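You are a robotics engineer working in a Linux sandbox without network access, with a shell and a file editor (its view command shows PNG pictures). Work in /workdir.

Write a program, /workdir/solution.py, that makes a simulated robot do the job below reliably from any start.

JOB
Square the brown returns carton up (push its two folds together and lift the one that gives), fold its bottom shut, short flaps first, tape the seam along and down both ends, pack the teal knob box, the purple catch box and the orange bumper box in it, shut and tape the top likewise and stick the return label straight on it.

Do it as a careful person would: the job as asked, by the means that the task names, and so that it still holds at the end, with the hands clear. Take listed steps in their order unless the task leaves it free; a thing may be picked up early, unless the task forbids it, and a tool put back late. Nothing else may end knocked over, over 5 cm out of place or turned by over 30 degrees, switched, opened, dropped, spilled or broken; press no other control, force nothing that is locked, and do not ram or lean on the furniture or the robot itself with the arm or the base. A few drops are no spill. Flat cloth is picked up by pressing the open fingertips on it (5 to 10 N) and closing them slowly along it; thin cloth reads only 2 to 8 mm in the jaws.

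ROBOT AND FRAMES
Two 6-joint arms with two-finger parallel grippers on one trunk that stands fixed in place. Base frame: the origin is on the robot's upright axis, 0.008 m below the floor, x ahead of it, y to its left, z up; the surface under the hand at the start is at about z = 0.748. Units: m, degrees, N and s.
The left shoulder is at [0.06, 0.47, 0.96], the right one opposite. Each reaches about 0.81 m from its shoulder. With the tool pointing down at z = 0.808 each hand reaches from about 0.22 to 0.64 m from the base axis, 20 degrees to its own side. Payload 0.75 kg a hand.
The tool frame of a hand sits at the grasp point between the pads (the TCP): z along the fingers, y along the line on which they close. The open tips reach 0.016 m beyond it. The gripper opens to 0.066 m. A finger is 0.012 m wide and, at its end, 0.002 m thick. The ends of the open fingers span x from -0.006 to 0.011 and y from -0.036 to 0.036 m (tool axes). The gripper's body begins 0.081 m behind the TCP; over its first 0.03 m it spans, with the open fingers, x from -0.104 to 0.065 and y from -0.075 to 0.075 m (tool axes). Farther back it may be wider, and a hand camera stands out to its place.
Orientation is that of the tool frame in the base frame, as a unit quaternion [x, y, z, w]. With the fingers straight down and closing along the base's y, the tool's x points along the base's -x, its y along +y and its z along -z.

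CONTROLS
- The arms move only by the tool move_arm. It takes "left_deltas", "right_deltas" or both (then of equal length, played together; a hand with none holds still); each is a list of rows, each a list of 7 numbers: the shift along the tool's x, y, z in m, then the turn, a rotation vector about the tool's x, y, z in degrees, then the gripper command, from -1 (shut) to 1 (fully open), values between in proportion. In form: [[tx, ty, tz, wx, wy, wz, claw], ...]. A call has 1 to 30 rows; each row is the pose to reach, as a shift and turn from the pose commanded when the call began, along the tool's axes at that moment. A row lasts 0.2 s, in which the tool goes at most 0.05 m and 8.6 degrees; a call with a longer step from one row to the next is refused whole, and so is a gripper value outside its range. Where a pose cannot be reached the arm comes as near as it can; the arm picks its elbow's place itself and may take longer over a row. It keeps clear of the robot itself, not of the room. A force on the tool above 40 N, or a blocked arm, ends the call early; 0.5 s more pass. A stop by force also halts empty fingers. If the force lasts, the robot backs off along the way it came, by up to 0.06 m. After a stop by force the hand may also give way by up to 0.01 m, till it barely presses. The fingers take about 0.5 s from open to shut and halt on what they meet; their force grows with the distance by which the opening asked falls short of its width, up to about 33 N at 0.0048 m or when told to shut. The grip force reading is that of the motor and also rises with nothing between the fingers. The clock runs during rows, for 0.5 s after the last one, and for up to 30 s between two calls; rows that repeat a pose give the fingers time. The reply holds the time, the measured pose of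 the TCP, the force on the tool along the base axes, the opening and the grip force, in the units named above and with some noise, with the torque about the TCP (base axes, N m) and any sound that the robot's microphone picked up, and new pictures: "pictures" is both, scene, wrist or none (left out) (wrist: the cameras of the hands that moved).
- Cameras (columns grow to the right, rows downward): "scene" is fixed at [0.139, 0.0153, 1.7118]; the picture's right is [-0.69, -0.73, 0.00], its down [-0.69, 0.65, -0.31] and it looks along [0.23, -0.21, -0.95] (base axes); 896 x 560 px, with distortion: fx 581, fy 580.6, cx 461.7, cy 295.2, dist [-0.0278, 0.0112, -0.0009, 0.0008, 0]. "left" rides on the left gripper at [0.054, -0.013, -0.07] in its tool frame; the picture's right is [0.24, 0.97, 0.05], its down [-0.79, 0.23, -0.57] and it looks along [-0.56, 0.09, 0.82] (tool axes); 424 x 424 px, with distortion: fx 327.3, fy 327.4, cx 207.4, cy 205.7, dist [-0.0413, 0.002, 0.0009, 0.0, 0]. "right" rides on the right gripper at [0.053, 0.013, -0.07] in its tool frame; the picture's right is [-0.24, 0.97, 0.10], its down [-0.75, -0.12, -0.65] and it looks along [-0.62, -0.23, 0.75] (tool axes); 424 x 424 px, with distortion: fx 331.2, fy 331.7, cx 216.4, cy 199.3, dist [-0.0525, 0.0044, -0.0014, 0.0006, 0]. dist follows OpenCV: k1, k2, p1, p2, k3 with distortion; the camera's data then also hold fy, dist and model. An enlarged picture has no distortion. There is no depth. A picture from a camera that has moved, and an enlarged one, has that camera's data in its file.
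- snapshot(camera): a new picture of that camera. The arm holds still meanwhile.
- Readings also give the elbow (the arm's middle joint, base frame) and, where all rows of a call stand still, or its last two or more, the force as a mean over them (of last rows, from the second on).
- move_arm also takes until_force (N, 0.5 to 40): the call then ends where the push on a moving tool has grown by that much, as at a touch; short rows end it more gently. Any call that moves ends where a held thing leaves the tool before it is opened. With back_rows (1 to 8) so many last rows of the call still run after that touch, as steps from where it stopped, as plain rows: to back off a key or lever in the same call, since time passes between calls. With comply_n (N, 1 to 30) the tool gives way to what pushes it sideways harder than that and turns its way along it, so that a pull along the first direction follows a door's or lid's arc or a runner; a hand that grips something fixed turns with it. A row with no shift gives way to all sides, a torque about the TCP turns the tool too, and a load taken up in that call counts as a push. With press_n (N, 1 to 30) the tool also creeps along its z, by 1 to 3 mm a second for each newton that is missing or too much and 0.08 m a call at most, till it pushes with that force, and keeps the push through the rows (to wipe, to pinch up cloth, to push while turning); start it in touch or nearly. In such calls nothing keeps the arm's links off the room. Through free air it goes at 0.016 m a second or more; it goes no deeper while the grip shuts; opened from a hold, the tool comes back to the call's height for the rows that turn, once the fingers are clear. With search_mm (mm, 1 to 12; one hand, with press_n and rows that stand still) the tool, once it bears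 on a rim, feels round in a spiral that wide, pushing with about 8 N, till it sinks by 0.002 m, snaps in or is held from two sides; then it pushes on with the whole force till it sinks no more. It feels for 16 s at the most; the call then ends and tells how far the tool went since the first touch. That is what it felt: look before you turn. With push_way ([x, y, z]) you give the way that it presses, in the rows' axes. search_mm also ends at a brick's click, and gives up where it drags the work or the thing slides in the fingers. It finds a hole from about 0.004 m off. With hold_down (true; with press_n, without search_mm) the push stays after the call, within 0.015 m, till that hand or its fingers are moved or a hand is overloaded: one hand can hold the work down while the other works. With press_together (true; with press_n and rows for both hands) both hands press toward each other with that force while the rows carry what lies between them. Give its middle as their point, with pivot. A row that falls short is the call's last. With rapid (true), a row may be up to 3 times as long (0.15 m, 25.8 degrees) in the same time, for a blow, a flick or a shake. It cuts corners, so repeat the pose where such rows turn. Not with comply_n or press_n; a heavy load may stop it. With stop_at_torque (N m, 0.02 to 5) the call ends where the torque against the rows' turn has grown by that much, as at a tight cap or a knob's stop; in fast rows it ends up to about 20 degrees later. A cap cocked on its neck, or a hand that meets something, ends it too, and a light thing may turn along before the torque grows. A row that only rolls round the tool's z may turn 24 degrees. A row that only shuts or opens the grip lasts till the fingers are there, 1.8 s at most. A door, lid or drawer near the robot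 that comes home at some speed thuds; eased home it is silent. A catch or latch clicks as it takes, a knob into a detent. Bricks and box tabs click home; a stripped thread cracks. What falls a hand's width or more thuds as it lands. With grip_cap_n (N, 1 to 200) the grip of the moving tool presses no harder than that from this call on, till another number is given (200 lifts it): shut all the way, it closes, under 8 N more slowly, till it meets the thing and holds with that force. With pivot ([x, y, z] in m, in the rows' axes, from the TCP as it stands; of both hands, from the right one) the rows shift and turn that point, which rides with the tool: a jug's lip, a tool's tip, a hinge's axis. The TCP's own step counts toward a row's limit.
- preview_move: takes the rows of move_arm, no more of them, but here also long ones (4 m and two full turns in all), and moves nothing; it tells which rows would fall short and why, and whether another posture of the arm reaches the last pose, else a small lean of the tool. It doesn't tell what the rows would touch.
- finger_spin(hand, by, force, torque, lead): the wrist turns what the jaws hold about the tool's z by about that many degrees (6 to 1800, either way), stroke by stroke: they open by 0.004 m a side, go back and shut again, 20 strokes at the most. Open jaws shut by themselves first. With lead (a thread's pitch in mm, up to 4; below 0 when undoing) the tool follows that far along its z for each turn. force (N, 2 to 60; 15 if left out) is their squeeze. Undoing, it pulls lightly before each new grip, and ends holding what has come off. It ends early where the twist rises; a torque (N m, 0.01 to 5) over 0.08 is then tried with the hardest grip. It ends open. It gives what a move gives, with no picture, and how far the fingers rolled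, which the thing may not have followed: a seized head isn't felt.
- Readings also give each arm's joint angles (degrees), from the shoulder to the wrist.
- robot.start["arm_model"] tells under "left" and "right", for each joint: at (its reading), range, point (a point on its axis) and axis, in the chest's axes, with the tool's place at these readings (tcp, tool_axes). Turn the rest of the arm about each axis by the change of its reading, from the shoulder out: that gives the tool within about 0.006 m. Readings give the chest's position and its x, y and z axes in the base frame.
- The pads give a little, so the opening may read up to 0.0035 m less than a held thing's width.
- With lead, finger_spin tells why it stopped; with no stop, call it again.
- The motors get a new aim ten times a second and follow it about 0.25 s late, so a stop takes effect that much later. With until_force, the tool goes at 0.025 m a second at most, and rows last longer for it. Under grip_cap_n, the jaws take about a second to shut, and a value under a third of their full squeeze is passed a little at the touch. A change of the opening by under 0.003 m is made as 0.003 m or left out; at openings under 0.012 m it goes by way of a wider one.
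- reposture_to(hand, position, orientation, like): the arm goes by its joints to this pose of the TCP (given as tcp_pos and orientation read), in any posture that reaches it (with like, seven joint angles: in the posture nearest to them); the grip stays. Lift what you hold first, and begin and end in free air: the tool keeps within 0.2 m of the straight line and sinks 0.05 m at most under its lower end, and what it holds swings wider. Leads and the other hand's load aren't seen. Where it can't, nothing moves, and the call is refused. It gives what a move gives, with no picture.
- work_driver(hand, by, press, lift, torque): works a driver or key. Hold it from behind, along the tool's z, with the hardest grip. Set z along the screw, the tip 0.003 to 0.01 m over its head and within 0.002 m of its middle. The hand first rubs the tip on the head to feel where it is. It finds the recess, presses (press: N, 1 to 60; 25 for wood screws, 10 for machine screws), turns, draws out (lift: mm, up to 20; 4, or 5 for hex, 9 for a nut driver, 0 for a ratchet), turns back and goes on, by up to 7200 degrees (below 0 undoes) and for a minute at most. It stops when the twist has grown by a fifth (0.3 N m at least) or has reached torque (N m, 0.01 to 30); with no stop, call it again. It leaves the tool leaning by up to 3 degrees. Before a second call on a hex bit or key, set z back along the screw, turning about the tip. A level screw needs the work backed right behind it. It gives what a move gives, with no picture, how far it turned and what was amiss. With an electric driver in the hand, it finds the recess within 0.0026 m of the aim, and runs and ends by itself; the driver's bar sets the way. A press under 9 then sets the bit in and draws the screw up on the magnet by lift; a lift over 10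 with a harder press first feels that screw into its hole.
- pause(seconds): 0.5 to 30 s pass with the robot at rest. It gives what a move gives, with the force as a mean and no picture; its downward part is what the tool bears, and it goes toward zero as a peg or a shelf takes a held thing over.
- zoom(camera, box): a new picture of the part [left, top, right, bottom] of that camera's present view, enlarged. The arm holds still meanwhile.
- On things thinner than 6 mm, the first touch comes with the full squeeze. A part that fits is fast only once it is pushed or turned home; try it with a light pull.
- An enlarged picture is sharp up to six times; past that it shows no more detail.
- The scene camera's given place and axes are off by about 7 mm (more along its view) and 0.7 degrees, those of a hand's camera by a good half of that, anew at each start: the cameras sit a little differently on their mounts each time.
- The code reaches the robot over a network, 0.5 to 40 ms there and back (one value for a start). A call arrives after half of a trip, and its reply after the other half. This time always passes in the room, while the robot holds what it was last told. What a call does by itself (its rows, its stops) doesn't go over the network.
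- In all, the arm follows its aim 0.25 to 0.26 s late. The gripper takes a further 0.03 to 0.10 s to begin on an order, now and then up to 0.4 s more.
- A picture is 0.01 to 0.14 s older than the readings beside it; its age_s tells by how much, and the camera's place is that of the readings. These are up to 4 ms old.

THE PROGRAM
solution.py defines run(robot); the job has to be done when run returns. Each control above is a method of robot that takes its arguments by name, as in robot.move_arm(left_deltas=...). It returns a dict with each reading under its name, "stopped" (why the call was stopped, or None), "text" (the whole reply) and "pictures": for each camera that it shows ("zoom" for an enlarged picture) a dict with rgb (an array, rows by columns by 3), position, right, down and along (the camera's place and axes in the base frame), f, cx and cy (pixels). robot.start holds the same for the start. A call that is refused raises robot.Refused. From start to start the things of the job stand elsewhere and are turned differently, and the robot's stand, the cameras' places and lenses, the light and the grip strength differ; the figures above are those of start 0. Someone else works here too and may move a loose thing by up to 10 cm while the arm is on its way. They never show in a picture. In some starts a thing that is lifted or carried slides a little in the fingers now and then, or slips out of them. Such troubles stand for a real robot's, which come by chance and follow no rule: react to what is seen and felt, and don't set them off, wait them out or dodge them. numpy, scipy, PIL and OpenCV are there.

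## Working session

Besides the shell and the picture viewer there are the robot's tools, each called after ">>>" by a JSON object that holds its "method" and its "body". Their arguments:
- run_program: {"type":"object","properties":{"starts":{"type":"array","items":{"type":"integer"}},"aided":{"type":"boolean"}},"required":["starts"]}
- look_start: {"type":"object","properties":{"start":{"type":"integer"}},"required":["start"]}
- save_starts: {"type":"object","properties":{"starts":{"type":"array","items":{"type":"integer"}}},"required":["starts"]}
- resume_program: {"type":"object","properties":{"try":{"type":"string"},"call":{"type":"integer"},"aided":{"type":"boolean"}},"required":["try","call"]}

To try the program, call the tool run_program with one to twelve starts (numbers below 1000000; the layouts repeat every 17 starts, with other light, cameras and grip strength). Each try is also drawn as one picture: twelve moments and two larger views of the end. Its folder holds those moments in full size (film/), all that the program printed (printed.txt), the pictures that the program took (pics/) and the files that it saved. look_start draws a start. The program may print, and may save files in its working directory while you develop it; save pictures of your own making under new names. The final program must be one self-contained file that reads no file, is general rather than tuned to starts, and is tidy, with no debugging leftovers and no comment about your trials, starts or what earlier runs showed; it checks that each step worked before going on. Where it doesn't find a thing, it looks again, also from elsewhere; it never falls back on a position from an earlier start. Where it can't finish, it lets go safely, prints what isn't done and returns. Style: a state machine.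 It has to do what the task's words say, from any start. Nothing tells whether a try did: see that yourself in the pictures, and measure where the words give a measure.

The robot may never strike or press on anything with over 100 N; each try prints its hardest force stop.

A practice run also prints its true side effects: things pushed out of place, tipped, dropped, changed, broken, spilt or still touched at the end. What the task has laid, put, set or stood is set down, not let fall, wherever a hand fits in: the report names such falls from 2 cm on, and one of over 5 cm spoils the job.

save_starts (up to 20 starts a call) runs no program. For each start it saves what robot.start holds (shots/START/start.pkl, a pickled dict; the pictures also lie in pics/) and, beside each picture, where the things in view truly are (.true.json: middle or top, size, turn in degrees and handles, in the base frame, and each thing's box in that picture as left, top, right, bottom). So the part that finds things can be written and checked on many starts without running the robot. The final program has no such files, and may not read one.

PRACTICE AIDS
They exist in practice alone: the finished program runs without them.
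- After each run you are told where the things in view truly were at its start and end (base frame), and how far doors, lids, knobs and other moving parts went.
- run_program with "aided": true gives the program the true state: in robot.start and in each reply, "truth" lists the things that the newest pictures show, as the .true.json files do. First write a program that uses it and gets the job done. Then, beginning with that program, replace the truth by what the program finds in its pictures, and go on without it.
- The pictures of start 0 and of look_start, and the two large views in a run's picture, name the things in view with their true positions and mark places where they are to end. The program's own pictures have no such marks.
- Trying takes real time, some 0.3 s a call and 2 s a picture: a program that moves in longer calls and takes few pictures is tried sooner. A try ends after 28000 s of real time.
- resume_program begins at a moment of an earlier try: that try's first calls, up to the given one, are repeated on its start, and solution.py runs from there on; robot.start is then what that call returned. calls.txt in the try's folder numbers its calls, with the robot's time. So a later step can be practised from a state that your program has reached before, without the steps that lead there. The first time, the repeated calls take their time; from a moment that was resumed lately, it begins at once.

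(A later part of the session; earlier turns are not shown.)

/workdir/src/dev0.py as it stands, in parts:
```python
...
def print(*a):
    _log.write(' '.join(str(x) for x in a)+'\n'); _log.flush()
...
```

View /workdir/runs/103_start707/film.png

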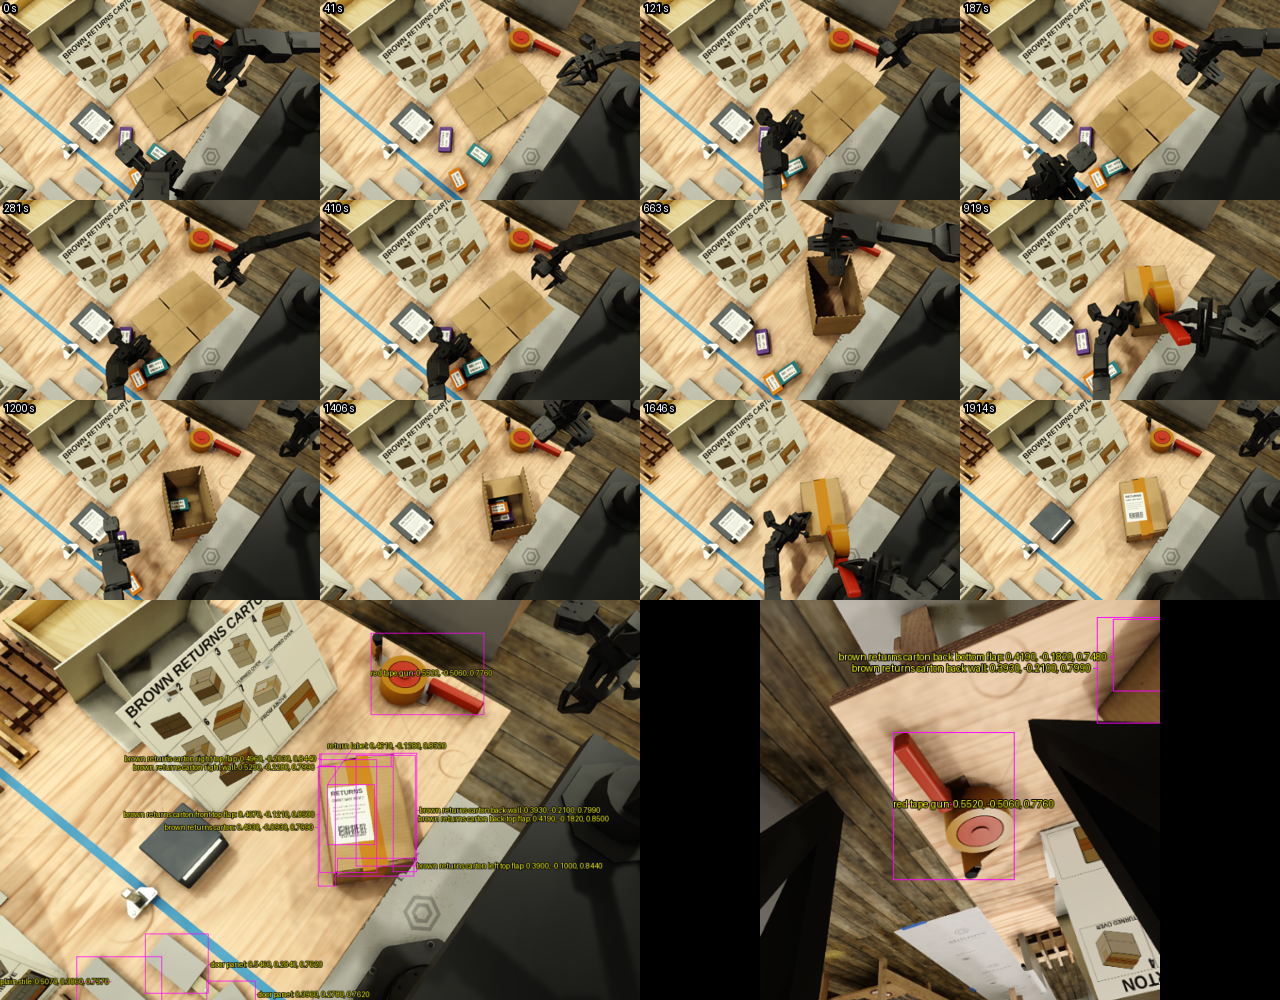

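```bash
cd /workdir && cat exp/dev.py; ./B SET_IN_PLACE
```

```text
_sb = Job.set_back
def _sb2(job, state, e):
    LOG('FAIL', '<'.join(f.name for f in traceback.extract_tb(e.__traceback__)[:0:-1] if f.name not in ('play', '_play2', 'require')), repr(e)[:150]); job.bench.eyes.scene(vec(0.42, -0.15, 0.8), 0.4); LOG('T')
    if not isinstance(e, (Setback, job.mover.robot.Refused)): LOG(traceback.format_exc()[-400:]); return State.DONE
    return _sb(job, state, e)
Job.set_back = _sb2
def run(robot):
    robot = Spy(robot)
    if STATE: tag, job = RESTORE(robot); state = State[tag]
    else: job, state = Job(robot), State.SURVEY
    for _ in range(170):
        SAVE(state.name, job)
        if state.name in (STOP, 'DONE'): break
        state = job.advance(state)
    LOG('TODO', job.to_do)
def print(*a): LOG('PRINT', *a)
built
```

>>> {"method": "run_program", "body": {"starts": [707,724,741], "aided": true}}

```text
start 707: the program ran to its end; ended at 182 s after 84 calls; force stops 0; side effects: none; picture: runs/104_start707/film.png
truly, at the start (base frame, m): brown returns carton middle [0.531, -0.137, 0.748], turned -105.0 degrees; teal knob box middle [0.402, 0.041, 0.764], turned 4.0 degrees; brown returns carton inside top [0.488, -0.126, 0.825], turned -105.0 degrees; purple catch box middle [0.544, 0.079, 0.763], turned -51.0 degrees; orange bumper box middle [0.406, 0.161, 0.761], turned -22.0 degrees; return label middle [0.656, 0.113, 0.822], turned -89.0 degrees; brown returns carton back bottom flap middle [0.406, -0.259, 0.758], turned to 0.0 degrees (shut 90.0, open 0.0); door panel middle [0.396, 0.278, 0.762], turned -9.0 degrees; brown returns carton front bottom flap middle [0.445, -0.114, 0.748], turned to 0.0 degrees (shut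 90.0, open 0.0); brown returns carton back wall middle [0.492, -0.282, 0.758], turned to 178.0 degrees (shut 90.0, open 0.0); brown returns carton left bottom flap middle [0.458, -0.081, 0.755], turned to 0.0 degrees (shut 90.0, open 0.0); brown returns carton left wall middle [0.54, -0.103, 0.755], turned to 2.0 degrees (shut 90.0, open 0.0); brown returns carton back top flap middle [0.577, -0.305, 0.758], turned to 0.0 degrees (shut 90.0, open 0.0); door panel middle [0.546, 0.284, 0.762], turned 4.0 degrees; brown returns carton front top flap middle [0.617, -0.16, 0.748], turned to 0.0 degrees (shut 90.0, open 0.0); brown returns carton left top flap middle [0.622, -0.125, 0.755], turned to 0.0 degrees (shut 90.0, open 0.0)
truly, at the end (base frame, m): brown returns carton middle [0.452, -0.143, 0.748], turned -105.0 degrees; teal knob box middle [0.388, 0.088, 0.764], turned 64.0 degrees; purple catch box middle [0.544, 0.079, 0.763], turned -51.0 degrees; orange bumper box middle [0.406, 0.161, 0.761], turned -22.0 degrees; return label middle [0.656, 0.113, 0.822], turned -89.0 degrees; brown returns carton right bottom flap middle [0.342, -0.225, 0.825], turned to -0.0 degrees (shut 90.0, open 0.0); brown returns carton right wall middle [0.423, -0.247, 0.825], turned to 92.7 degrees (shut 90.0, open 0.0); brown returns carton back bottom flap middle [0.368, -0.112, 0.902], turned to 0.0 degrees (shut 90.0, open 0.0); brown returns carton back wall middle [0.454, -0.136, 0.902], turned to 87.3 degrees (shut 90.0, open 0.0); brown returns carton right top flap middle [0.505, -0.27, 0.825], turned to -0.0 degrees (shut 90.0, open 0.0); brown returns carton back top flap middle [0.54, -0.16, 0.902], turned to 0.0 degrees (shut 90.0, open 0.0); brown returns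 carton front bottom flap middle [0.367, -0.119, 0.748], turned to 0.0 degrees (shut 90.0, open 0.0); brown returns carton front top flap middle [0.538, -0.167, 0.748], turned to 0.0 degrees (shut 90.0, open 0.0); brown returns carton left bottom flap middle [0.401, -0.009, 0.825], turned to -0.0 degrees (shut 90.0, open 0.0); brown returns carton left wall middle [0.483, -0.032, 0.825], turned to 92.7 degrees (shut 90.0, open 0.0); door panel middle [0.396, 0.278, 0.762], turned -9.0 degrees
truly, parts that move: brown returns carton back bottom flap turns from 90 (shut) to 0 (open) degrees: 0 at the start, 0 to 0 on the way, 0 at the end; brown returns carton front bottom flap turns from 90 (shut) to 0 (open) degrees: 0 at the start, 0 to 0 on the way, 0 at the end; brown returns carton back wall turns from 90 (shut) to 0 (open) degrees: 178 at the start, 45 to 178 on the way, 87.3 at the end; brown returns carton left bottom flap turns from 90 (shut) to 0 (open) degrees: 0 at the start, 0 to 0 on the way, -0 at the end; brown returns carton left wall turns from 90 (shut) to 0 (open) degrees: 2 at the start, 2 to 135 on the way, 92.7 at the end; brown returns carton back top flap turns from 90 (shut) to 0 (open) degrees: 0 at the start, 0 to 0 on the way, 0 at the end; brown returns carton front top flap turns from 90 (shut) to 0 (open) degrees: 0 at the start, 0 to 0 on the way, 0 at the end; brown returns carton left top flap turns from 90 (shut) to 0 (open) degrees: 0 at the start, 0 to 0 on the way, 0 at the end

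start 724: the program ran to its end; ended at 253 s after 119 calls; force stops 0; side effects: none; picture: runs/104_start724/film.png
truly, at the start (base frame, m): brown returns carton middle [0.531, -0.137, 0.748], turned -105.0 degrees; teal knob box middle [0.402, 0.041, 0.764], turned 4.0 degrees; brown returns carton inside top [0.488, -0.126, 0.825], turned -105.0 degrees; purple catch box middle [0.544, 0.079, 0.763], turned -51.0 degrees; orange bumper box middle [0.406, 0.161, 0.761], turned -22.0 degrees; return label middle [0.656, 0.113, 0.822], turned -89.0 degrees; brown returns carton back bottom flap middle [0.406, -0.259, 0.758], turned to 0.0 degrees (shut 90.0, open 0.0); brown returns carton back wall middle [0.492, -0.282, 0.758], turned to 178.0 degrees (shut 90.0, open 0.0); brown returns carton front bottom flap middle [0.445, -0.114, 0.748], turned to 0.0 degrees (shut 90.0, open 0.0); brown returns carton left bottom flap middle [0.458, -0.081, 0.755], turned to 0.0 degrees (shut 90.0, open 0.0); brown returns carton left wall middle [0.54, -0.103, 0.755], turned to 2.0 degrees (shut 90.0, open 0.0); brown returns carton back top flap middle [0.577, -0.305, 0.758], turned to 0.0 degrees (shut 90.0, open 0.0); brown returns carton front top flap middle [0.617, -0.16, 0.748], turned to 0.0 degrees (shut 90.0, open 0.0); brown returns carton left top flap middle [0.622, -0.125, 0.755], turned to 0.0 degrees (shut 90.0, open 0.0); door panel middle [0.396, 0.278, 0.762], turned -9.0 degrees; red tape gun middle [0.555, -0.502, 0.776], turned 8.0 degrees
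truly, at the end (base frame, m): brown returns carton middle [0.477, -0.098, 0.748], turned -100.0 degrees; teal knob box middle [0.391, 0.111, 0.764], turned 71.0 degrees; brown returns carton inside top [0.433, -0.09, 0.825], turned -100.0 degrees; purple catch box middle [0.563, 0.145, 0.763], turned -55.0 degrees; orange bumper box middle [0.408, 0.175, 0.761], turned -19.0 degrees; return label middle [0.656, 0.113, 0.822], turned -89.0 degrees; brown returns carton right bottom flap middle [0.374, -0.189, 0.825], turned to -0.0 degrees (shut 90.0, open 0.0); brown returns carton right wall middle [0.458, -0.205, 0.825], turned to 92.7 degrees (shut 90.0, open 0.0); brown returns carton back bottom flap middle [0.391, -0.075, 0.902], turned to -0.3 degrees (shut 90.0, open 0.0); brown returns carton back wall middle [0.479, -0.091, 0.902], turned to 87.3 degrees (shut 90.0, open 0.0); brown returns carton right top flap middle [0.541, -0.22, 0.825], turned to -0.0 degrees (shut 90.0, open 0.0); brown returns carton back top flap middle [0.566, -0.107, 0.903], turned to -1.3 degrees (shut 90.0, open 0.0); brown returns carton front bottom flap middle [0.39, -0.082, 0.748], turned to 0.0 degrees (shut 90.0, open 0.0); brown returns carton left bottom flap middle [0.414, 0.03, 0.825], turned to 1.4 degrees (shut 90.0, open 0.0); brown returns carton left wall middle [0.498, 0.015, 0.825], turned to 92.7 degrees (shut 90.0, open 0.0); brown returns carton left top flap middle [0.581, -0.001, 0.825], turned to 1.4 degrees (shut 90.0, open 0.0)
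truly, parts that move: brown returns carton back bottom flap turns from 90 (shut) to 0 (open) degrees: 0 at the start, -0.3 to 0 on the way, -0.3 at the end; brown returns carton back wall turns from 90 (shut) to 0 (open) degrees: 178 at the start, 45 to 178 on the way, 87.3 at the end; brown returns carton front bottom flap turns from 90 (shut) to 0 (open) degrees: 0 at the start, 0 to 0 on the way, 0 at the end; brown returns carton left bottom flap turns from 90 (shut) to 0 (open) degrees: 0 at the start, 0 to 3.6 on the way, 1.4 at the end; brown returns carton left wall turns from 90 (shut) to 0 (open) degrees: 2 at the start, 2 to 135 on the way, 92.7 at the end; brown returns carton back top flap turns from 90 (shut) to 0 (open) degrees: 0 at the start, -1.4 to 0 on the way, -1.3 at the end; brown returns carton front top flap turns from 90 (shut) to 0 (open) degrees: 0 at the start, 0 to 0.1 on the way, 0.1 at the end; brown returns carton left top flap turns from 90 (shut) to 0 (open) degrees: 0 at the start, 0 to 1.4 on the way, 1.4 at the end

start 741: the program ran to its end; ended at 248 s after 123 calls; force stops 0; side effects: none; picture: runs/104_start741/film.png
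truly, at the start (base frame, m): brown returns carton middle [0.531, -0.137, 0.748], turned -105.0 degrees; teal knob box middle [0.402, 0.041, 0.764], turned 4.0 degrees; brown returns carton inside top [0.488, -0.126, 0.825], turned -105.0 degrees; purple catch box middle [0.544, 0.079, 0.763], turned -51.0 degrees; orange bumper box middle [0.406, 0.161, 0.761], turned -22.0 degrees; return label middle [0.656, 0.113, 0.822], turned -89.0 degrees; door panel middle [0.396, 0.278, 0.762], turned -9.0 degrees; door panel middle [0.546, 0.284, 0.762], turned 4.0 degrees; plain stile middle [0.507, 0.386, 0.757], turned -177.0 degrees; brown returns carton back bottom flap middle [0.406, -0.259, 0.758], turned to 0.0 degrees (shut 90.0, open 0.0); brown returns carton left bottom flap middle [0.458, -0.081, 0.755], turned to 0.0 degrees (shut 90.0, open 0.0); brown returns carton front bottom flap middle [0.445, -0.114, 0.748], turned to 0.0 degrees (shut 90.0, open 0.0); label feeder middle [0.682, 0.114, 0.784], turned -89.0 degrees; press-in hinge middle [0.688, 0.248, 0.782], turned -90.0 degrees; brown returns carton back wall middle [0.492, -0.282, 0.758], turned to 178.0 degrees (shut 90.0, open 0.0); brown returns carton left wall middle [0.54, -0.103, 0.755], turned to 2.0 degrees (shut 90.0, open 0.0)
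truly, at the end (base frame, m): brown returns carton middle [0.44, -0.081, 0.748], turned -97.0 degrees; teal knob box middle [0.393, 0.122, 0.764], turned 73.0 degrees; brown returns carton inside top [0.396, -0.076, 0.825], turned -97.0 degrees; purple catch box middle [0.547, 0.1, 0.763], turned -39.0 degrees; orange bumper box middle [0.409, 0.186, 0.761], turned -17.0 degrees; return label middle [0.656, 0.113, 0.822], turned -89.0 degrees; brown returns carton right bottom flap middle [0.343, -0.178, 0.825], turned to 0.0 degrees (shut 90.0, open 0.0); brown returns carton right wall middle [0.427, -0.188, 0.825], turned to 92.7 degrees (shut 90.0, open 0.0); brown returns carton back bottom flap middle [0.353, -0.063, 0.902], turned to 0.0 degrees (shut 90.0, open 0.0); brown returns carton back wall middle [0.441, -0.074, 0.902], turned to 87.3 degrees (shut 90.0, open 0.0); brown returns carton right top flap middle [0.512, -0.198, 0.825], turned to -0.0 degrees (shut 90.0, open 0.0); brown returns carton back top flap middle [0.529, -0.084, 0.902], turned to 0.0 degrees (shut 90.0, open 0.0); brown returns carton front bottom flap middle [0.352, -0.07, 0.749], turned to 0.1 degrees (shut 90.0, open 0.0); brown returns carton left bottom flap middle [0.37, 0.044, 0.825], turned to 0.2 degrees (shut 90.0, open 0.0); brown returns carton left wall middle [0.454, 0.034, 0.825], turned to 92.7 degrees (shut 90.0, open 0.0); brown returns carton left top flap middle [0.538, 0.023, 0.825], turned to 1.4 degrees (shut 90.0, open 0.0)
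truly, parts that move: brown returns carton back bottom flap turns from 90 (shut) to 0 (open) degrees: 0 at the start, 0 to 0 on the way, 0 at the end; brown returns carton left bottom flap turns from 90 (shut) to 0 (open) degrees: 0 at the start, 0 to 0.2 on the way, 0.2 at the end; brown returns carton front bottom flap turns from 90 (shut) to 0 (open) degrees: 0 at the start, 0 to 0.1 on the way, 0.1 at the end; brown returns carton back wall turns from 90 (shut) to 0 (open) degrees: 178 at the start, 45 to 178 on the way, 87.3 at the end; brown returns carton left wall turns from 90 (shut) to 0 (open) degrees: 2 at the start, 2 to 135 on the way, 92.7 at the end; brown returns carton back top flap turns from 90 (shut) to 0 (open) degrees: 0 at the start, 0 to 0 on the way, 0 at the end; brown returns carton right bottom flap turns from 90 (shut) to 0 (open) degrees: -0 at the start, -0 to -0 on the way, 0 at the end; brown returns carton right wall turns from 90 (shut) to 0 (open) degrees: 2 at the start, 2 to 135 on the way, 92.7 at the end
```

```bash
cd /workdir && for s in 707 724 741; do echo == $s; awk '/STATE MAKE_ROOM/{p=1} p' runs/104_start$s/log.txt | cut -c1-170 | grep -v "^\[[0-9 ]*\] t " | head -90; done
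```

```text
== 707
[28 44] ==== STATE MAKE_ROOM
[28 44] drag (-0.098 -0.017)
[28 44] spot (0.435 -0.155 -40) 0.53
[28 44] shift teal knob box (-0.015 0.045 60 0 0) 0.72 ['left']
[32 82] find teal knob box (0.406 0.039 184 0.745 0.963) 0.789 | [0.402, 0.041, 0.764] 4.0
[34 85]   astride (0.001 0.001 -0.001)
[39 95] T [1,1,-1] [-1,-1,0] | LW=2 [0.531, -0.137, 0.748] y-105.0 t0
[43 98] find teal knob box (0.392 0.087 244 0.745 0.963) 0.787 | [0.388, 0.088, 0.764] 64.0
[47 107] find flat carton (0.533 -0.141 -106 0.745 1.000) 0.339 | [0.531, -0.137, 0.748] -105.0
[49 115] ==== STATE OPEN_UP
[49 115]   ease 0.71
[53 121] find flat carton (0.444 -0.157 -106 0.745 1.000) 0.305 | [0.442, -0.154, 0.748] -106.0
[53 121]   ease 0.799
[55 125] T [0,-1,0] [-1,1,-1] | LW=2 [0.442, -0.154, 0.748] y-106.0 t0
[57 126] T [0,0,0] [-3,5,0] | LW=2 [0.443, -0.152, 0.748] y-106.0 t0
[57 126]   miss -0.000148
[59 129] T [6,6,0] [-5,10,4] | LW=3 [0.452, -0.146, 0.748] y-104.0 t0
[59 129]   push 0.926 0.00199
[61 131] T [6,5,0] [-4,10,5] | LW=8 [0.452, -0.146, 0.748] y-104.0 t0
[61 131]   push 0.942 0.00207
[63 134] T [6,5,0] [-6,11,4] | LW=16 [0.452, -0.146, 0.748] y-104.0 t0
[63 134]   push 0.905 0.00288
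[65 136] T [6,4,0] [-4,9,1] | LW=30 [0.452, -0.146, 0.749] y-104.0 t0
[65 136]   push 0.59 0.00277
[67 140] T [5,3,0] [0,4,0] | LW=78 [0.45, -0.148, 0.749] y-105.0 t0
[67 140]   push 0.514
[67 140] ==== STATE OVERFOLD
[70 145] T [0,2,-1] [-1,0,-2] | LW=78 [0.45, -0.147, 0.748] y-105.0 t0
[73 148] T [0,2,-1] [-1,5,4] | LW=103 [0.45, -0.147, 0.748] y-105.0 t0
[77 152] T [0,2,-1] [-1,1,-2] | LW=135 [0.451, -0.147, 0.748] y-105.0 t0
[84 182] carton (0.455 -0.145 -106 0.745 93 0 0 0 0) 0.407 | LW=93 [0.452, -0.143, 0.748] y-105.0 t0
[84 182] ==== STATE CHECK_SQUARE
[84 182] ==== STATE SET_IN_PLACE
[84 182] TODO ['taping the bottom shut', 'turning over', 'teal knob box', 'purple catch box', 'orange bumper box', 'taping the top shut', 'return label']
== 724
[28 45] ==== STATE MAKE_ROOM
[28 45] drag (-0.098 -0.017)
[28 45] spot (0.435 -0.155 -40) 0.53
[28 45] shift teal knob box (-0.015 0.045 60 0 0) 0.733 ['left']
[32 82] find teal knob box (0.406 0.039 184 0.745 0.964) 0.674 | [0.402, 0.041, 0.764] 4.0
[34 86]   astride (-0.000 0.001 -0.001)
[39 95] T [0,2,-2] [-2,0,1] | LW=2 [0.531, -0.137, 0.748] y-105.0 t0
[43 98] find teal knob box (0.390 0.087 244 0.745 0.964) 0.739 | [0.386, 0.087, 0.764] 64.0
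[47 108] find flat carton (0.533 -0.141 -105 0.745 1.000) 0.358 | [0.531, -0.137, 0.748] -105.0
[49 116] ==== STATE OPEN_UP
[49 116]   ease 0.713
[53 122] find flat carton (0.450 -0.156 -107 0.745 1.000) 0.319 | [0.448, -0.153, 0.748] -107.0
[53 122]   ease 0.554
[55 124] T [0,0,-1] [-2,0,-2] | LW=2 [0.448, -0.153, 0.748] y-107.0 t0
[57 126] T [1,1,0] [-3,5,-1] | LW=2 [0.448, -0.151, 0.748] y-107.0 t0
[57 126]   miss -0.000523
[59 128] T [9,8,0] [-5,14,4] | LW=3 [0.46, -0.143, 0.748] y-105.0 t0
[59 128]   push 0.768 0.00223
[61 131] T [9,8,0] [-4,15,6] | LW=8 [0.461, -0.142, 0.748] y-105.0 t0
[61 131]   push 0.775 0.00253
[63 133] T [9,8,0] [-7,16,4] | LW=15 [0.461, -0.142, 0.748] y-105.0 t0
[63 133]   push 0.72 0.00297
[65 136] T [8,8,0] [-4,12,0] | LW=26 [0.46, -0.141, 0.751] y-105.0 t1
[65 136]   push 0.414 0.000711
[67 139] T [8,6,0] [-2,5,-1] | LW=76 [0.459, -0.143, 0.749] y-106.0 t0
[67 139]   push 0.205
[67 139] ==== STATE OVERFOLD
[70 145] T [0,2,-1] [-8,6,-13] | LW=28 [0.474, -0.098, 0.748] y-104.0 t0
[73 148] T [-1,3,-2] [-9,-1,-14] | LW=28 [0.474, -0.098, 0.748] y-104.0 t0
[77 152] T [-1,3,-2] [-5,2,-8] | LW=28 [0.474, -0.098, 0.748] y-104.0 t0
[84 181] carton (0.476 -0.100 -104 0.745 28 0 0 0 0) 0.358 | LW=28 [0.474, -0.098, 0.748] y-104.0 t0
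[84 181] ==== STATE CHECK_SQUARE
[84 181] ==== STATE OPEN_UP
[84 181]   ease 0.507
[88 196] carton (0.476 -0.100 -104 0.745 28 0 0 0 0) 0.319 | LW=28 [0.474, -0.098, 0.748] y-104.0 t0
[88 196]   ease 0.521
[90 202] T [-1,0,-3] [-1,-1,-1] | LW=28 [0.474, -0.098, 0.748] y-104.0 t0
[92 203] T [1,1,0] [-1,4,0] | LW=28 [0.474, -0.094, 0.748] y-104.0 t0
[92 203]   miss -0.000366
[94 205] T [1,0,0] [0,4,1] | LW=28 [0.475, -0.092, 0.748] y-103.0 t0
[94 205]   push 0.884 0.00293
[96 206] T [1,0,0] [0,4,1] | LW=28 [0.475, -0.092, 0.748] y-103.0 t0
[96 206]   push 0.884 0.00295
[98 207] T [1,0,0] [0,4,1] | LW=28 [0.475, -0.092, 0.748] y-103.0 t0
[98 207]   push 0.884 0.00293
[100 208] T [1,0,0] [0,6,4] | LW=32 [0.475, -0.092, 0.748] y-103.0 t0
[100 208]   push 0.787 0.00446
[102 212] T [0,-1,0] [1,6,1] | LW=80 [0.476, -0.093, 0.749] y-103.0 t0
[102 212]   push 0.563
[102 212] ==== STATE OVERFOLD
[105 217] T [2,2,-1] [0,2,0] | LW=80 [0.476, -0.093, 0.748] y-103.0 t0
[108 220] T [1,2,-1] [-1,6,2] | LB=4 LW=105 [0.476, -0.093, 0.748] y-103.0 t0
[112 224] T [1,2,-1] [3,-1,5] | LB=3 LW=135 [0.481, -0.097, 0.748] y-100.0 t0
[119 253] carton (0.480 -0.100 -101 0.745 93 0 0 0 0) 0.384 | LW=93 [0.477, -0.098, 0.748] y-100.0 t0
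[119 253] ==== STATE CHECK_SQUARE
[119 253] ==== STATE SET_IN_PLACE
[119 253] TODO ['taping the bottom shut', 'turning over', 'teal knob box', 'purple catch box', 'orange bumper box', 'taping the top shut', 'return label']
== 741
[28 44] ==== STATE MAKE_ROOM
[28 44] drag (-0.098 -0.017)
[28 44] spot (0.435 -0.155 -40) 0.53
[28 44] shift teal knob box (-0.015 0.045 60 0 0) 0.729 ['left']
[32 82] find teal knob box (0.406 0.039 184 0.745 0.962) 0.785 | [0.402, 0.041, 0.764] 4.0
[34 85]   astride (-0.000 0.001 -0.000)
[39 95] T [2,1,-1] [0,-2,0] | LW=2 [0.531, -0.137, 0.748] y-105.0 t0
[43 98] find teal knob box (0.393 0.086 244 0.745 0.962) 0.76 | [0.388, 0.088, 0.764] 64.0
[47 107] find flat carton (0.534 -0.141 -105 0.745 1.000) 0.368 | [0.531, -0.137, 0.748] -105.0
[49 116] ==== STATE OPEN_UP
[49 116]   ease 0.704
[53 121] find flat carton (0.428 -0.150 -98 0.745 1.000) 0.316 | [0.422, -0.148, 0.748] -96.0
[53 121]   ease 1
[57 123] find flat carton (0.426 -0.150 -97 0.745 1.000) 0.331 | [0.422, -0.148, 0.748] -96.0
[57 123]   ease 0.839
[59 126] T [0,0,0] [-2,2,-1] | LW=2 [0.422, -0.148, 0.748] y-96.0 t0
[61 127] T [0,-2,0] [-2,4,-1] | LW=2 [0.423, -0.145, 0.748] y-96.0 t0
[61 127]   miss -0.000535
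[63 130] T [12,8,0] [-10,12,2] | LW=2 [0.432, -0.136, 0.748] y-98.0 t0
[63 130]   push 0.869 0.000621
[65 132] T [15,9,0] [-10,13,4] | LW=7 [0.434, -0.135, 0.748] y-98.0 t0
[65 132]   push 0.85 0.00149
[67 135] T [15,8,0] [-11,13,3] | LW=14 [0.433, -0.135, 0.748] y-98.0 t0
[67 135]   push 0.825 0.00167
[69 137] T [14,8,0] [-7,12,0] | LW=29 [0.434, -0.135, 0.748] y-98.0 t0
[69 137]   push 0.582 0.00145
[71 141] T [12,7,0] [-1,4,-1] | LW=76 [0.435, -0.136, 0.749] y-96.0 t0
[71 141]   push 0.555
[71 141] ==== STATE OVERFOLD
[74 146] T [0,2,0] [-13,7,-15] | LW=28 [0.438, -0.079, 0.748] y-97.0 t0
[77 149] T [0,2,0] [-8,0,-13] | LW=28 [0.438, -0.079, 0.748] y-97.0 t0
[81 153] T [0,2,0] [-6,3,-8] | LW=28 [0.438, -0.079, 0.748] y-97.0 t0
[88 182] carton (0.441 -0.082 -97 0.745 29 0 0 0 0) 0.368 | LW=28 [0.438, -0.079, 0.748] y-97.0 t0
[88 182] ==== STATE CHECK_SQUARE
[88 182] ==== STATE OPEN_UP
[88 182]   ease 0.862
[92 191] carton (0.442 -0.082 -97 0.745 29 0 0 0 0) 0.335 | LW=28 [0.438, -0.079, 0.748] y-97.0 t0
[92 191]   ease 0.871
[94 196] T [-1,1,-2] [1,-1,-1] | LW=28 [0.438, -0.079, 0.748] y-97.0 t0
[96 197] T [0,2,0] [-3,3,-1] | LW=28 [0.439, -0.077, 0.748] y-97.0 t0
[96 197]   miss -0.000672
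[98 199] T [0,0,0] [-2,7,2] | LW=29 [0.44, -0.071, 0.748] y-96.0 t0
[98 199]   push 0.738 0.00662
[100 200] T [0,0,0] [-2,7,2] | LW=29 [0.44, -0.071, 0.748] y-96.0 t0
[100 200]   push 0.738 0.00662
[102 201] T [0,0,0] [-2,7,2] | LW=29 [0.44, -0.071, 0.748] y-96.0 t0
[102 201]   push 0.738 0.00662
[104 202] T [0,0,0] [-3,7,1] | LW=30 [0.44, -0.071, 0.748] y-97.0 t0
[104 202]   push 0.772 0.00629
[106 206] T [0,-2,0] [-2,5,1] | LW=79 [0.44, -0.073, 0.749] y-96.0 t0
[106 206]   push 0.511
[106 206] ==== STATE OVERFOLD
[109 212] T [0,2,0] [-1,1,0] | LW=79 [0.44, -0.073, 0.748] y-96.0 t0
[112 214] T [0,2,0] [-2,7,3] | LW=105 [0.44, -0.073, 0.748] y-97.0 t0
[116 218] T [0,2,0] [2,-1,6] | LW=135 [0.444, -0.08, 0.748] y-96.0 t0
[123 248] carton (0.443 -0.082 -97 0.745 93 0 0 0 0) 0.388 | LW=93 [0.44, -0.081, 0.748] y-97.0 t0
[123 248] ==== STATE CHECK_SQUARE
[123 248] ==== STATE SET_IN_PLACE
[123 248] TODO ['taping the bottom shut', 'turning over', 'teal knob box', 'purple catch box', 'orange bumper box', 'taping the top shut', 'return label']
```

```bash
cd /workdir && for r in runs/103_* runs/098_* runs/096_*; do awk -v r=$r '{if($4=="pause" && $2-t>19) n++; t=$2} END{printf "%s:%d ", substr(r,6), n}' $r/calls.txt; done; echo; for r in runs/101_* runs/100_* runs/099_* runs/097_*; do [ -f $r/log.txt ] && echo "$r $(( ${r##*start} % 17 )) $(awk '/STATE OPEN_UP/{p=1} /STATE SET_IN_PLACE/{p=0} p' $r/log.txt | grep -E '\] T ' | grep -E 'LW=(2[5-9]|[3-9][0-9]|1[0-9][0-9])' | sed -E 's/.* T (\[[^ ]*\]) (\[[^ ]*\]).*LW=([0-9]+).*/\1\2=\3/' | tr '\n' ' ' | cut -c1-230)"; done
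```

```text
103_start700:1 103_start701:1 103_start702:1 103_start703:1 103_start704:1 103_start705:1 103_start706:1 103_start707:3 103_start708:1 103_start709:1 103_start710:1 103_start711:1 098_start520:1 098_start521:1 098_start522:1 098_start523:1 098_start524:1 098_start525:1 098_start526:1 098_start527:1 098_start530:1 098_start531:1 098_start533:1 098_start536:1 096_start510:1 096_start511:1 096_start512:1 096_start513:0 096_start514:1 096_start515:1 096_start516:0 096_start517:1 096_start518:1 096_start519:1 
runs/101_start523 13 [2,1,0][-5,5,2]=31 [1,0,0][-1,6,1]=81 [-1,2,-2][-1,1,0]=81 [-1,2,-2][-2,8,1]=106 [-1,2,-2][4,-5,5]=135 
runs/101_start605 10 [4,4,0][-3,10,1]=30 [3,3,0][1,5,0]=79 [0,1,0][-1,1,-2]=78 [0,1,0][-1,6,3]=104 [0,1,0][-1,1,-3]=135 
runs/101_start610 15 [0,1,0][-4,3,1]=30 [0,1,0][-2,5,3]=81 [-1,2,0][-2,0,1]=81 [-1,2,0][-2,7,2]=106 [-1,2,0][1,-2,6]=135 
runs/101_start611 16 [3,0,0][-5,7,1]=30 [3,-1,0][-2,4,-1]=79 [-1,0,0][-2,-2,-2]=78 [-1,0,0][-2,6,2]=104 [-1,0,0][-2,0,-2]=135 
runs/101_start612 0 [0,2,0][-9,4,1]=31 [-1,2,0][-5,4,-2]=78 [0,-1,0][-2,-1,-3]=77 [0,-1,0][-5,6,2]=103 [0,-1,0][-3,-1,-2]=135 
runs/101_start617 5 [11,8,0][-5,11,-2]=30 [5,4,0][-4,5,-1]=77 [0,2,1][-5,1,-4]=77 [0,2,1][-4,11,1]=104 [0,2,1][-2,0,-2]=135 
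runs/101_start620 8 [0,-1,0][0,5,3]=32 [0,-2,0][-3,6,-1]=80 [-1,1,-1][-2,0,-2]=79 [-1,1,-1][-5,9,0]=106 [-1,1,-1][-4,2,-6]=135 
runs/101_start622 10 [9,7,0][-4,11,0]=26 [7,6,0][-1,4,-2]=76 [0,3,1][-3,-1,-3]=76 [0,3,1][-3,7,4]=101 [0,3,1][0,3,5]=135 
runs/101_start623 11 [0,0,0][-4,6,1]=31 [0,0,0][-4,4,-2]=79 [-2,-2,-3][-4,-2,-3]=78 [-2,-2,-3][-7,10,0]=105 [-2,-2,-3][1,-3,4]=135 
runs/101_start625 13 [6,4,0][-7,8,1]=30 [5,3,0][-2,6,0]=80 [1,2,-1][-3,2,0]=80 [1,2,-1][-3,9,1]=106 [1,2,-1][0,-4,0]=135 
runs/101_start626 14 [0,0,0][-1,5,1]=31 [0,-2,0][-2,5,0]=80 [-1,1,0][-2,0,-1]=80 [-1,1,1][-4,9,1]=106 [-1,1,1][-2,-3,-2]=135 
runs/101_start627 15 [1,2,0][-6,4,0]=30 [0,2,0][-2,4,1]=80 [-1,2,-1][-2,0,0]=80 [-1,2,-1][-1,8,2]=106 [-1,2,-1][2,-1,3]=135 
runs/100_start523 13 [5,3,0][-4,8,3]=31 [5,2,0][-3,6,0]=80 [-1,0,0][-3,-1,-2]=78 [-1,0,0][-2,7,2]=104 [-1,0,0][0,2,5]=135 
runs/100_start600 5 [11,7,0][-4,11,0]=30 [5,3,0][-3,8,0]=79 [-1,0,0][-4,3,-2]=79 [-1,0,0][-5,12,1]=105 [-1,0,0][-1,-1,-2]=135 
runs/100_start601 6 [1,1,0][-3,5,1]=31 [1,-1,0][-3,5,0]=80 [-1,1,-1][-3,-1,-2]=79 [-1,1,-1][-5,10,0]=107 [-1,1,-1][10,-8,5]=135 
runs/100_start602 7 [1,0,0][-4,4,3]=32 [-1,0,0][-6,9,2]=80 [0,1,-1][-6,5,-1]=81 [0,1,-1][-11,14,-1]=108 [0,1,-1][-3,1,-3]=135 
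runs/100_start603 8 [1,2,0][-2,7,2]=31 [1,0,0][-3,5,-2]=78 [-2,0,-2][-2,-1,-3]=77 [-2,1,-2][-5,7,2]=103 [-2,1,-2][-6,2,-7]=135 
runs/100_start604 9 [2,1,0][-5,6,0]=30 [2,0,0][-3,4,0]=78 [-1,1,-1][-1,-2,-1]=77 [-1,1,-1][-4,9,3]=104 [-1,1,-1][-1,0,-2]=135 
runs/100_start605 10 [6,6,0][-4,12,2]=30 [4,4,0][-1,4,-1]=77 [0,2,1][-2,-1,-2]=76 [0,2,1][-1,8,3]=103 [0,2,1][1,3,5]=135 [83 179] T | LW=79 [0.448, -0.158, 0.748] y-105.0 t0 [2,0,2][-1,1,0]=79 [0,1,0][0,4,-1]=82 [2,-2,4][0,1,0]=82 [3,0,1][0,-1,-1]=82 
runs/100_start606 11 [1,0,0][-3,5,1]=30 [0,-1,0][-2,4,0]=79 [-1,1,-1][-2,-2,-1]=78 [-2,1,-1][-6,10,1]=106 [-2,1,-1][0,-4,-1]=135 
runs/100_start607 12 [1,1,0][-7,7,1]=30 [1,-1,0][-3,6,1]=80 [-1,0,-1][-1,0,0]=80 [-1,0,-1][-3,10,1]=106 [-1,0,-1][1,3,5]=135 
runs/100_start608 13 [4,2,0][-5,6,1]=30 [4,1,0][-1,3,0]=79 [-1,0,0][-2,-2,-1]=78 [-1,0,0][-2,7,2]=105 [-1,0,0][-3,1,-3]=135 
runs/100_start609 14 [0,2,0][-2,6,0]=30 [0,0,0][-1,4,0]=79 [0,1,-1][-1,-2,-2]=78 [0,1,-1][-3,8,2]=105 [0,1,-1][-1,0,-1]=135 
runs/100_start610 15 [1,1,0][-5,3,2]=30 [0,0,0][0,5,4]=81 [0,2,-1][0,1,2]=81 [0,3,-1][0,8,2]=107 [0,3,-1][2,-2,6]=135 
runs/099_start0 0 
runs/099_start13 13 
runs/099_start7 7 
runs/097_start247 9 [0,0,0][-7,9,0]=29 [0,-1,0][-4,4,1]=78 [0,0,-2][-2,-1,-1]=77 [0,0,-2][-5,10,3]=105 [0,0,-2][0,0,-1]=135 
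runs/097_start303 14 [1,-1,0][-3,7,1]=31 [0,-2,0][-1,4,-1]=80 [0,1,-1][-1,-1,-1]=80 [0,1,-1][-2,8,0]=106 [0,1,-1][0,-4,-1]=135 
runs/097_start304 15 [2,2,0][-5,7,0]=30 [1,2,0][-3,4,2]=80 [-2,-1,0][-3,0,1]=80 [-2,-1,0][-3,7,3]=105 [-2,-1,0][-2,-3,0]=135 
runs/097_start312 6 [2,1,0][-5,8,0]=30 [2,0,0][-2,4,0]=80 [-1,2,-1][-2,-1,-1]=79 [-1,2,-1][-3,8,2]=106 [-1,2,0][1,-6,5]=135 
runs/097_start315 9 [0,0,0][-6,10,-1]=29 [0,-1,0][-4,5,0]=78 [-1,0,-2][-2,-2,-2]=77 [-1,0,-2][-5,9,2]=104 [-1,0,-2][-2,0,-1]=135 
runs/097_start316 10 [6,5,0][-1,5,-1]=77 [0,2,1][-2,-1,-3]=76 [0,2,1][-2,7,4]=102 [0,2,1][1,3,5]=135 
runs/097_start510 0 [0,3,0][-10,13,1]=31 [0,3,0][-4,4,-2]=77 [1,0,0][-2,-1,-4]=76 [1,0,0][-5,11,2]=104 [1,0,0][-3,3,-3]=134 
runs/097_start511 1 [9,5,0][-4,11,0]=29 [9,4,0][-4,6,0]=79 [-2,-1,1][-5,0,-3]=78 [-2,-1,1][-5,10,0]=105 [-2,-1,1][-3,0,-4]=135 
runs/097_start513 3 [0,0,0][-5,7,-1]=30 [0,-1,0][-1,-1,-1]=78 [-1,-2,1][0,-6,-3]=77 [-1,-1,0][-2,4,2]=104 [-1,-1,0][9,-10,5]=135 
runs/097_start514 4 [0,0,0][-7,9,1]=31 [0,-1,0][-3,3,-1]=79 [-1,0,-1][-3,-2,-2]=78 [-1,1,-1][-10,7,0]=106 [-1,1,-1][3,0,3]=135 
runs/097_start516 6 [1,2,0][-5,10,0]=30 [1,1,0][-4,4,0]=79 [-1,-1,-2][-4,-2,-2]=78 [-1,-1,-2][-6,9,0]=106 [-1,-1,-2][2,-6,4]=135 
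runs/097_start519 9 [4,3,0][-6,9,1]=26 [4,2,0][-1,2,-1]=77 [-3,1,-1][-1,-2,-2]=77 [-3,1,-1][1,4,4]=102 [-3,1,-1][2,1,5]=135 
```

```bash
cd /workdir && sed -n 125,395p src/p2_motion.py
```

```text
        return arm_balls(self.hand, self.q if q is None else q,
                         self.claw if claw is None else claw, self.cargo.balls)

    def strained(self):
        """The joint angles to aim at, so that the soft joints bear the cargo and exert the force."""
        place, axes = self.pose
        return (self.q + deflection(self.hand, self.q, place + axes @ self.cargo.centre, self.cargo.weight * Z)
                + deflection(self.hand, self.q, self.nose(self.q), self.force))

    def rows(self, steps):
        """Rows for move_arm that bring the arm truly to each (q, claw, force) in turn."""
        origin, origin_axes = self.sent
        rows = []
        for step in steps:
            before = self.strained()
            self.q, self.claw, self.force = step
            self.sense = np.clip(self.sense + (self.strained() - before) / 0.3, -1, 1)
            place, axes = forward(self.hand, self.strained() + friction_lead(self.q, self.sense) - self.offset)
            last, last_axes = self.sent
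            place, axes = self.sent = (last + limited(place - TIPS_PAST_TCP * axes[:, 2] - last, 0.049),
                                       last_axes @ to_matrix(limited(to_vector(last_axes.T @ axes), 8.5)))
            rows.append(np.r_[(place - origin) @ origin_axes, to_vector(origin_axes.T @ axes), self.claw].tolist())
        return rows


class Mover:
    """Moves both arms, along straight lines or on planned paths round the known obstacles."""

    def __init__(self, robot):
        self.robot = robot
        self.reading = robot.start
        self.arms = {hand: Arm(hand) for hand in HANDS}
        self.obstacles = {"shoulder plate": [SHOULDER_PLATE]}
        self.sounds = []

    def read_pose(self, hand):
        axes = Rotation.from_quat(self.reading[hand + "_orientation"]).as_matrix()
        return vec(*self.reading[hand + "_tcp_pos"]), axes

    def read_joints(self, hand):
        place, axes = self.read_pose(hand)
        return nearest(inverse(hand, place + TIPS_PAST_TCP * axes[:, 2], axes),
                       MIRROR[hand] * np.delete(self.reading[hand + "_joint angles"], 2))

    def true_joints(self, hand):
        return self.read_joints(hand) + self.arms[hand].offset

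    def true_pose(self, hand):
        return forward(hand, self.true_joints(hand))

    def error(self, hand):
        """How far the fingertips, or the nose of what they hold, are from where they are meant to be."""
        arm = self.arms[hand]
        return arm.nose(self.true_joints(hand)) - arm.nose(arm.q)

    def closing_in(self):
        """How much nearer to each other the hands are than their waypoints."""
        return (self.error(LEFT) - self.error(RIGHT)) @ unit(self.arms[RIGHT].pose[0] - self.arms[LEFT].pose[0])

    def push(self, hand):
        """What share of its sideways force a hand truly exerts, told by how far its soft waist has given."""
        arm = self.arms[hand]
        return 1 + (arm.q - self.true_joints(hand))[0] / deflection(hand, arm.q, arm.pose[0], arm.force)[0]

    def corrected(self, hand, path):
        """Waypoints shifted so as to make up for how far a hand now hangs off its own."""
        return [waypoint._replace(place=waypoint.place - 0.8 * self.error(hand)) for waypoint in path]

    def opening(self, hand):
        return self.reading[hand + "_gripper_width"]

    def squeeze(self, hand):
        return self.reading[hand + "_grasp_force"]

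    def empty(self, hands):
        return [hand for hand in hands if self.arms[hand].cargo is EMPTY]

    def holding(self, hand):
        width = self.arms[hand].cargo.width
        return width - min(0.006, 0.7 * width) <= self.opening(hand) < max(width + 0.008, 0.02)

    def check_hold(self, hand):
        require(self.holding(hand), f"the {self.arms[hand].cargo.name} is not in the fingers")

    def adopt(self, hand):
        """Takes the measured pose as the commanded one, as the robot does after a stop."""
        arm = self.arms[hand]
        arm.sent, arm.q = self.read_pose(hand), self.true_joints(hand)
        arm.sense, arm.force = np.zeros(6), NOUGHT

    def anchor(self, hand):
        """Commands the present pose outright, so that later rows have a known origin."""
        for _ in range(4):
            self.adopt(hand)
            try:
                self.reading = self.robot.reposture_to(
                    hand=hand, position=list(self.reading[hand + "_tcp_pos"]),
                    orientation=list(self.reading[hand + "_orientation"]),
                    like=list(self.reading[hand + "_joint angles"]))
                return
            except self.robot.Refused:  # the hand is too near the robot's body
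                away = (0.008 * (X + Z) @ self.read_pose(hand)[1]).tolist()
                self.reading = self.robot.move_arm(**{hand + "_deltas": [[*away, 0, 0, 0, self.arms[hand].claw]] * 2})

    def play(self, steps, hold=1, tries=3, **options):
        """Plays a list of (q, claw, force) for each hand named, one row apiece."""
        length = max(map(len, steps.values())) + hold
        steps = {hand: s + s[-1:] * (length - len(s)) for hand, s in steps.items()}
        for first in range(0, length, 30):
            rows = {hand + "_deltas": self.arms[hand].rows(s[first:first + 30]) for hand, s in steps.items()}
            self.reading = self.robot.move_arm(**rows, **options)
            self.sounds += str(self.reading.get("heard") or "").replace(",", " ").split()
            if self.reading["stopped"]:
                for hand in steps:
                    self.adopt(hand)
                raise Setback(f"the move was stopped: {self.reading['stopped']}")
            if short := re.search(r"out of reach.*?row (\d+)", self.reading["text"]):
                done = min(first + int(short[1]), length - 1)
                return self.play_on({hand: s[done:] for hand, s in steps.items()}, tries - 1)
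        for hand in steps:
            self.arms[hand].q = nearest(self.arms[hand].q, self.true_joints(hand))

    def play_on(self, steps, tries):
        """Takes up the steps that were left when a row fell short."""
        for hand in steps:
            self.anchor(hand)
        if tries and all(rows_apart(self.arms[hand].q, s[0][0]) < 8 or abs(s[0][0][4]) < 15
                         for hand, s in steps.items()):
            self.play({hand: [(q, *s[0][1:]) for q in joint_line(self.arms[hand].q, s[0][0])] + s
                       for hand, s in steps.items()}, 0, tries)
        else:
            require(all(np.linalg.norm(forward(hand, s[-1][0])[0] - self.arms[hand].pose[0]) < 0.012
                        for hand, s in steps.items()), "a move fell short")

    def go(self, speed=0.12, hold=1, **paths):
        """Takes each hand named along straight lines through its waypoints, in step."""
        lines = {hand: [self.arms[hand].waypoint] for hand in paths}
        for ends in zip(*paths.values()):
            count = max(rows_needed(lines[hand][-1], end, speed) for hand, end in zip(paths, ends))
            for hand, end in zip(paths, ends):
                lines[hand] += line(lines[hand][-1], end, count)
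        joints = {hand: self.arms[hand].way_along(lines[hand]) for hand in paths}
        splits = np.ceil(np.max([abs(np.diff(q, axis=0)).max(1) for q in joints.values()], axis=0) / 10 + 1e-6)
        steps = {}
        for hand, q in joints.items():
            steps[hand] = [(part, waypoint.claw, waypoint.force)
                           for start, end, waypoint, split in zip(q, q[1:], lines[hand][1:], splits)
                           for part in np.linspace(start, end, int(split) + 1)[1:]]
        self.play(steps, hold)

    def shift(self, speed=0.12, hold=1, **shifts):
        self.go(speed, hold, **{hand: [moved(self.arms[hand].waypoint, by)] for hand, by in shifts.items()})

    def let_down(self, hands):
        """Lowers hands until what they hold rests on something."""
        for _ in range(30):
            starts = {hand: self.arms[hand].waypoint for hand in hands}
            self.go(0.06, **{hand: [start._replace(place=start.place - 0.01 * Z)] for hand, start in starts.items()})
            if np.mean([self.error(hand)[2] for hand in hands]) > 0.007:
                break
        for hand in hands:
            self.arms[hand].cargo = EMPTY

    def change_wrist(self, hand, path):
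        """Goes to the start of a path through the straight wrist, the cargo's nose taking the shortest way."""
        arm = self.arms[hand]
        route = joint_line(arm.q, arm.postures(path)[0])
        for q, target in zip(route, np.linspace(arm.nose(route[0]), arm.nose(route[-1]), len(route))):
            q[:3] = least_squares(lambda upper: arm.nose(np.r_[upper, q[3:]]) - target, q[:3]).x
        self.play({hand: [(q, arm.claw, NOUGHT) for q in route]})

    def grip(self, hand, claw, hold=3, **options):
        self.play({hand: [(self.arms[hand].q, claw, self.arms[hand].force)]}, hold, **options)

    def wait(self, seconds):
        self.reading = self.robot.pause(seconds=seconds)

    def clearance(self, hand, q, claw=None, ignore=(), other_q=None):
        """Least gap to the obstacles, and to the other arm unless "arm" is to be ignored."""
        centres, radii = self.arms[hand].balls(q, claw)
        gaps = [(distance_to(slab, centres) - radii).min(-1)
                for name, slabs in self.obstacles.items() if name not in ignore for slab in slabs]
        column = Slab(SHOULDER[hand] - 0.06 * Z, np.eye(3), vec(0.06, 0.06, 0.1))
        gaps.append((distance_to(column, centres) - radii)[..., :-12].min(-1))
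        if "arm" not in ignore:
            others, other_radii = self.arms[LEFT if hand == RIGHT else RIGHT].balls(other_q)
            apart = np.linalg.norm(centres[..., None, :] - others[..., None, :, :], axis=-1)
            gaps.append((apart - radii[:, None] - other_radii).min((-1, -2)))
        return np.min(gaps, axis=0)

    def ease(self, hand, path, ignore=()):
        """How easily a hand passes through waypoints: 1 with ample room, below 0 not at all."""
        q = self.arms[hand].postures(path)
        gaps = self.clearance(hand, q, max(waypoint.claw for waypoint in path), ("arm", *ignore))
        return min((self.arms[hand].margin(q).min() - 1) / 8, (q[:, 2].min() - 48) / 12,
                   0.45 + abs(q[:, 4]).min() / 50, gaps.min() / 0.015, 1)

    def plan(self, hand, goal, claw, other_q):
        """Joint angles, row by row, of a free route: random trees grown from both ends, then pulled taut."""
        arm = self.arms[hand]
        ends = np.array([arm.q, goal])
        end_gaps = self.clearance(hand, ends, claw, other_q=other_q) - 0.004
        random = np.random.default_rng(0)

        def reached(start, end):
            way = joint_line(start, end)
            wanted = np.minimum((end_gaps + 0.004 * rows_apart(way[:, None], ends)).min(1), SAFE_GAP)
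            free = self.clearance(hand, way, claw, other_q=other_q) > wanted
            free &= (forward(hand, way)[1] @ arm.cargo.upside)[:, 2] > -0.2
            return end if free.all() else way[max(free.argmin() - 2, 0)]

        def extend(tree, target):
            route = min(tree, key=lambda route: rows_apart(route[-1], target))
            tree.append(route + [reached(route[-1], target)])
            return tree[-1][-1]

        trees, target = ([[arm.q]], [[goal]]), goal
        for attempt in range(1, 500):
            meeting = extend(trees[1 - attempt % 2], target)
            if extend(trees[attempt % 2], meeting) is meeting:
                break
            spread = min(1 + attempt / 8, 7)
            target = arm.q + np.clip(random.uniform(-0.3, 1.3), 0, 1) * (goal - arm.q)
            target += random.normal(size=6) * random.uniform(0, spread) * JOINT_STEP
            target[1] -= random.uniform(0, 8 * spread)
            target = target.clip(JOINT_LOW + 8, JOINT_HIGH - 8)
        else:
            raise Setback(f"there is no free path for the {hand} arm")
        corners = trees[0][-1] + trees[1][-1][-2::-1]
        route = np.vstack([joint_line(a, b) for a, b in zip(corners, corners[1:])])
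        for _ in range(60 * (attempt > 1)):
            first, last = np.sort(random.integers(-4, len(route) + 4, 2)).clip(0, len(route) - 1)
            if (reached(route[first], route[last]) == route[last]).all():
                route = np.vstack([route[:first], joint_line(route[first], route[last]), route[last + 1:]])
        return self.paced(hand, route)

    @staticmethod
    def paced(hand, q):
        """Spreads rows over a path in joint space, easing in and out."""
        places, axes = forward(hand, q)
        effort = np.max([np.linalg.norm(np.diff(places, axis=0), axis=1) / 0.036,
                         [angle_between(a, b) / 6.5 for a, b in zip(axes, axes[1:])],
                         abs(np.diff(q, axis=0) / JOINT_STEP).max(1)], axis=0)
        done = np.r_[0, np.cumsum(effort + 1e-9)]
        pace = np.r_[0.4, np.ones(math.ceil(done[-1]) - 1), 0.5, 0.2]
        marks = np.cumsum(pace) / pace.sum() * done[-1]
        return np.column_stack([np.interp(marks, done, joint) for joint in q.T])

    def travel(self, hold=1, **paths):
        """Takes each hand named to the start of its path on a free route; both at once where that is safe."""
        routes = {}
        for hand, path in paths.items():
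            arm = self.arms[hand]
            goal = arm.postures(path)[0]
            if arm.margin(goal) < 0:
                LOG("reach", hand, goal)
                raise Setback(f"a place is beyond the {hand} arm's reach")
            other_q = next(iter(routes.values()))[-1] if routes else None
            routes[hand] = self.plan(hand, goal, max(path[0].claw, arm.claw), other_q)
        steps = {hand: [(q, paths[hand][0].claw, NOUGHT) for q in route] for hand, route in routes.items()}
        if len(routes) == 2:
            rows = np.arange(max(map(len, routes.values())))
            left, right = (routes[hand].take(rows, axis=0, mode="clip") for hand in HANDS)
            gaps = self.clearance(LEFT, left, ignore=self.obstacles, other_q=right)
            if gaps.min() < min(SAFE_GAP, gaps[0], gaps[-1]):
                first = next(iter(paths))
                self.play({first: steps.pop(first)}, 0)
        if steps:
            self.play(steps, hold)
```

```bash
cd /workdir && cat > solution.py <<'E'
def run(robot):
    r = robot.start
    print({k: r[k] for k in r if k.endswith(('tcp_pos', '_force')) and 'grasp' not in k})
    for c in ('left', 'right'): robot.snapshot(camera=c)
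    robot.zoom(camera='scene', box=[200, 130, 620, 450])
E
```

```text
(no output)
```

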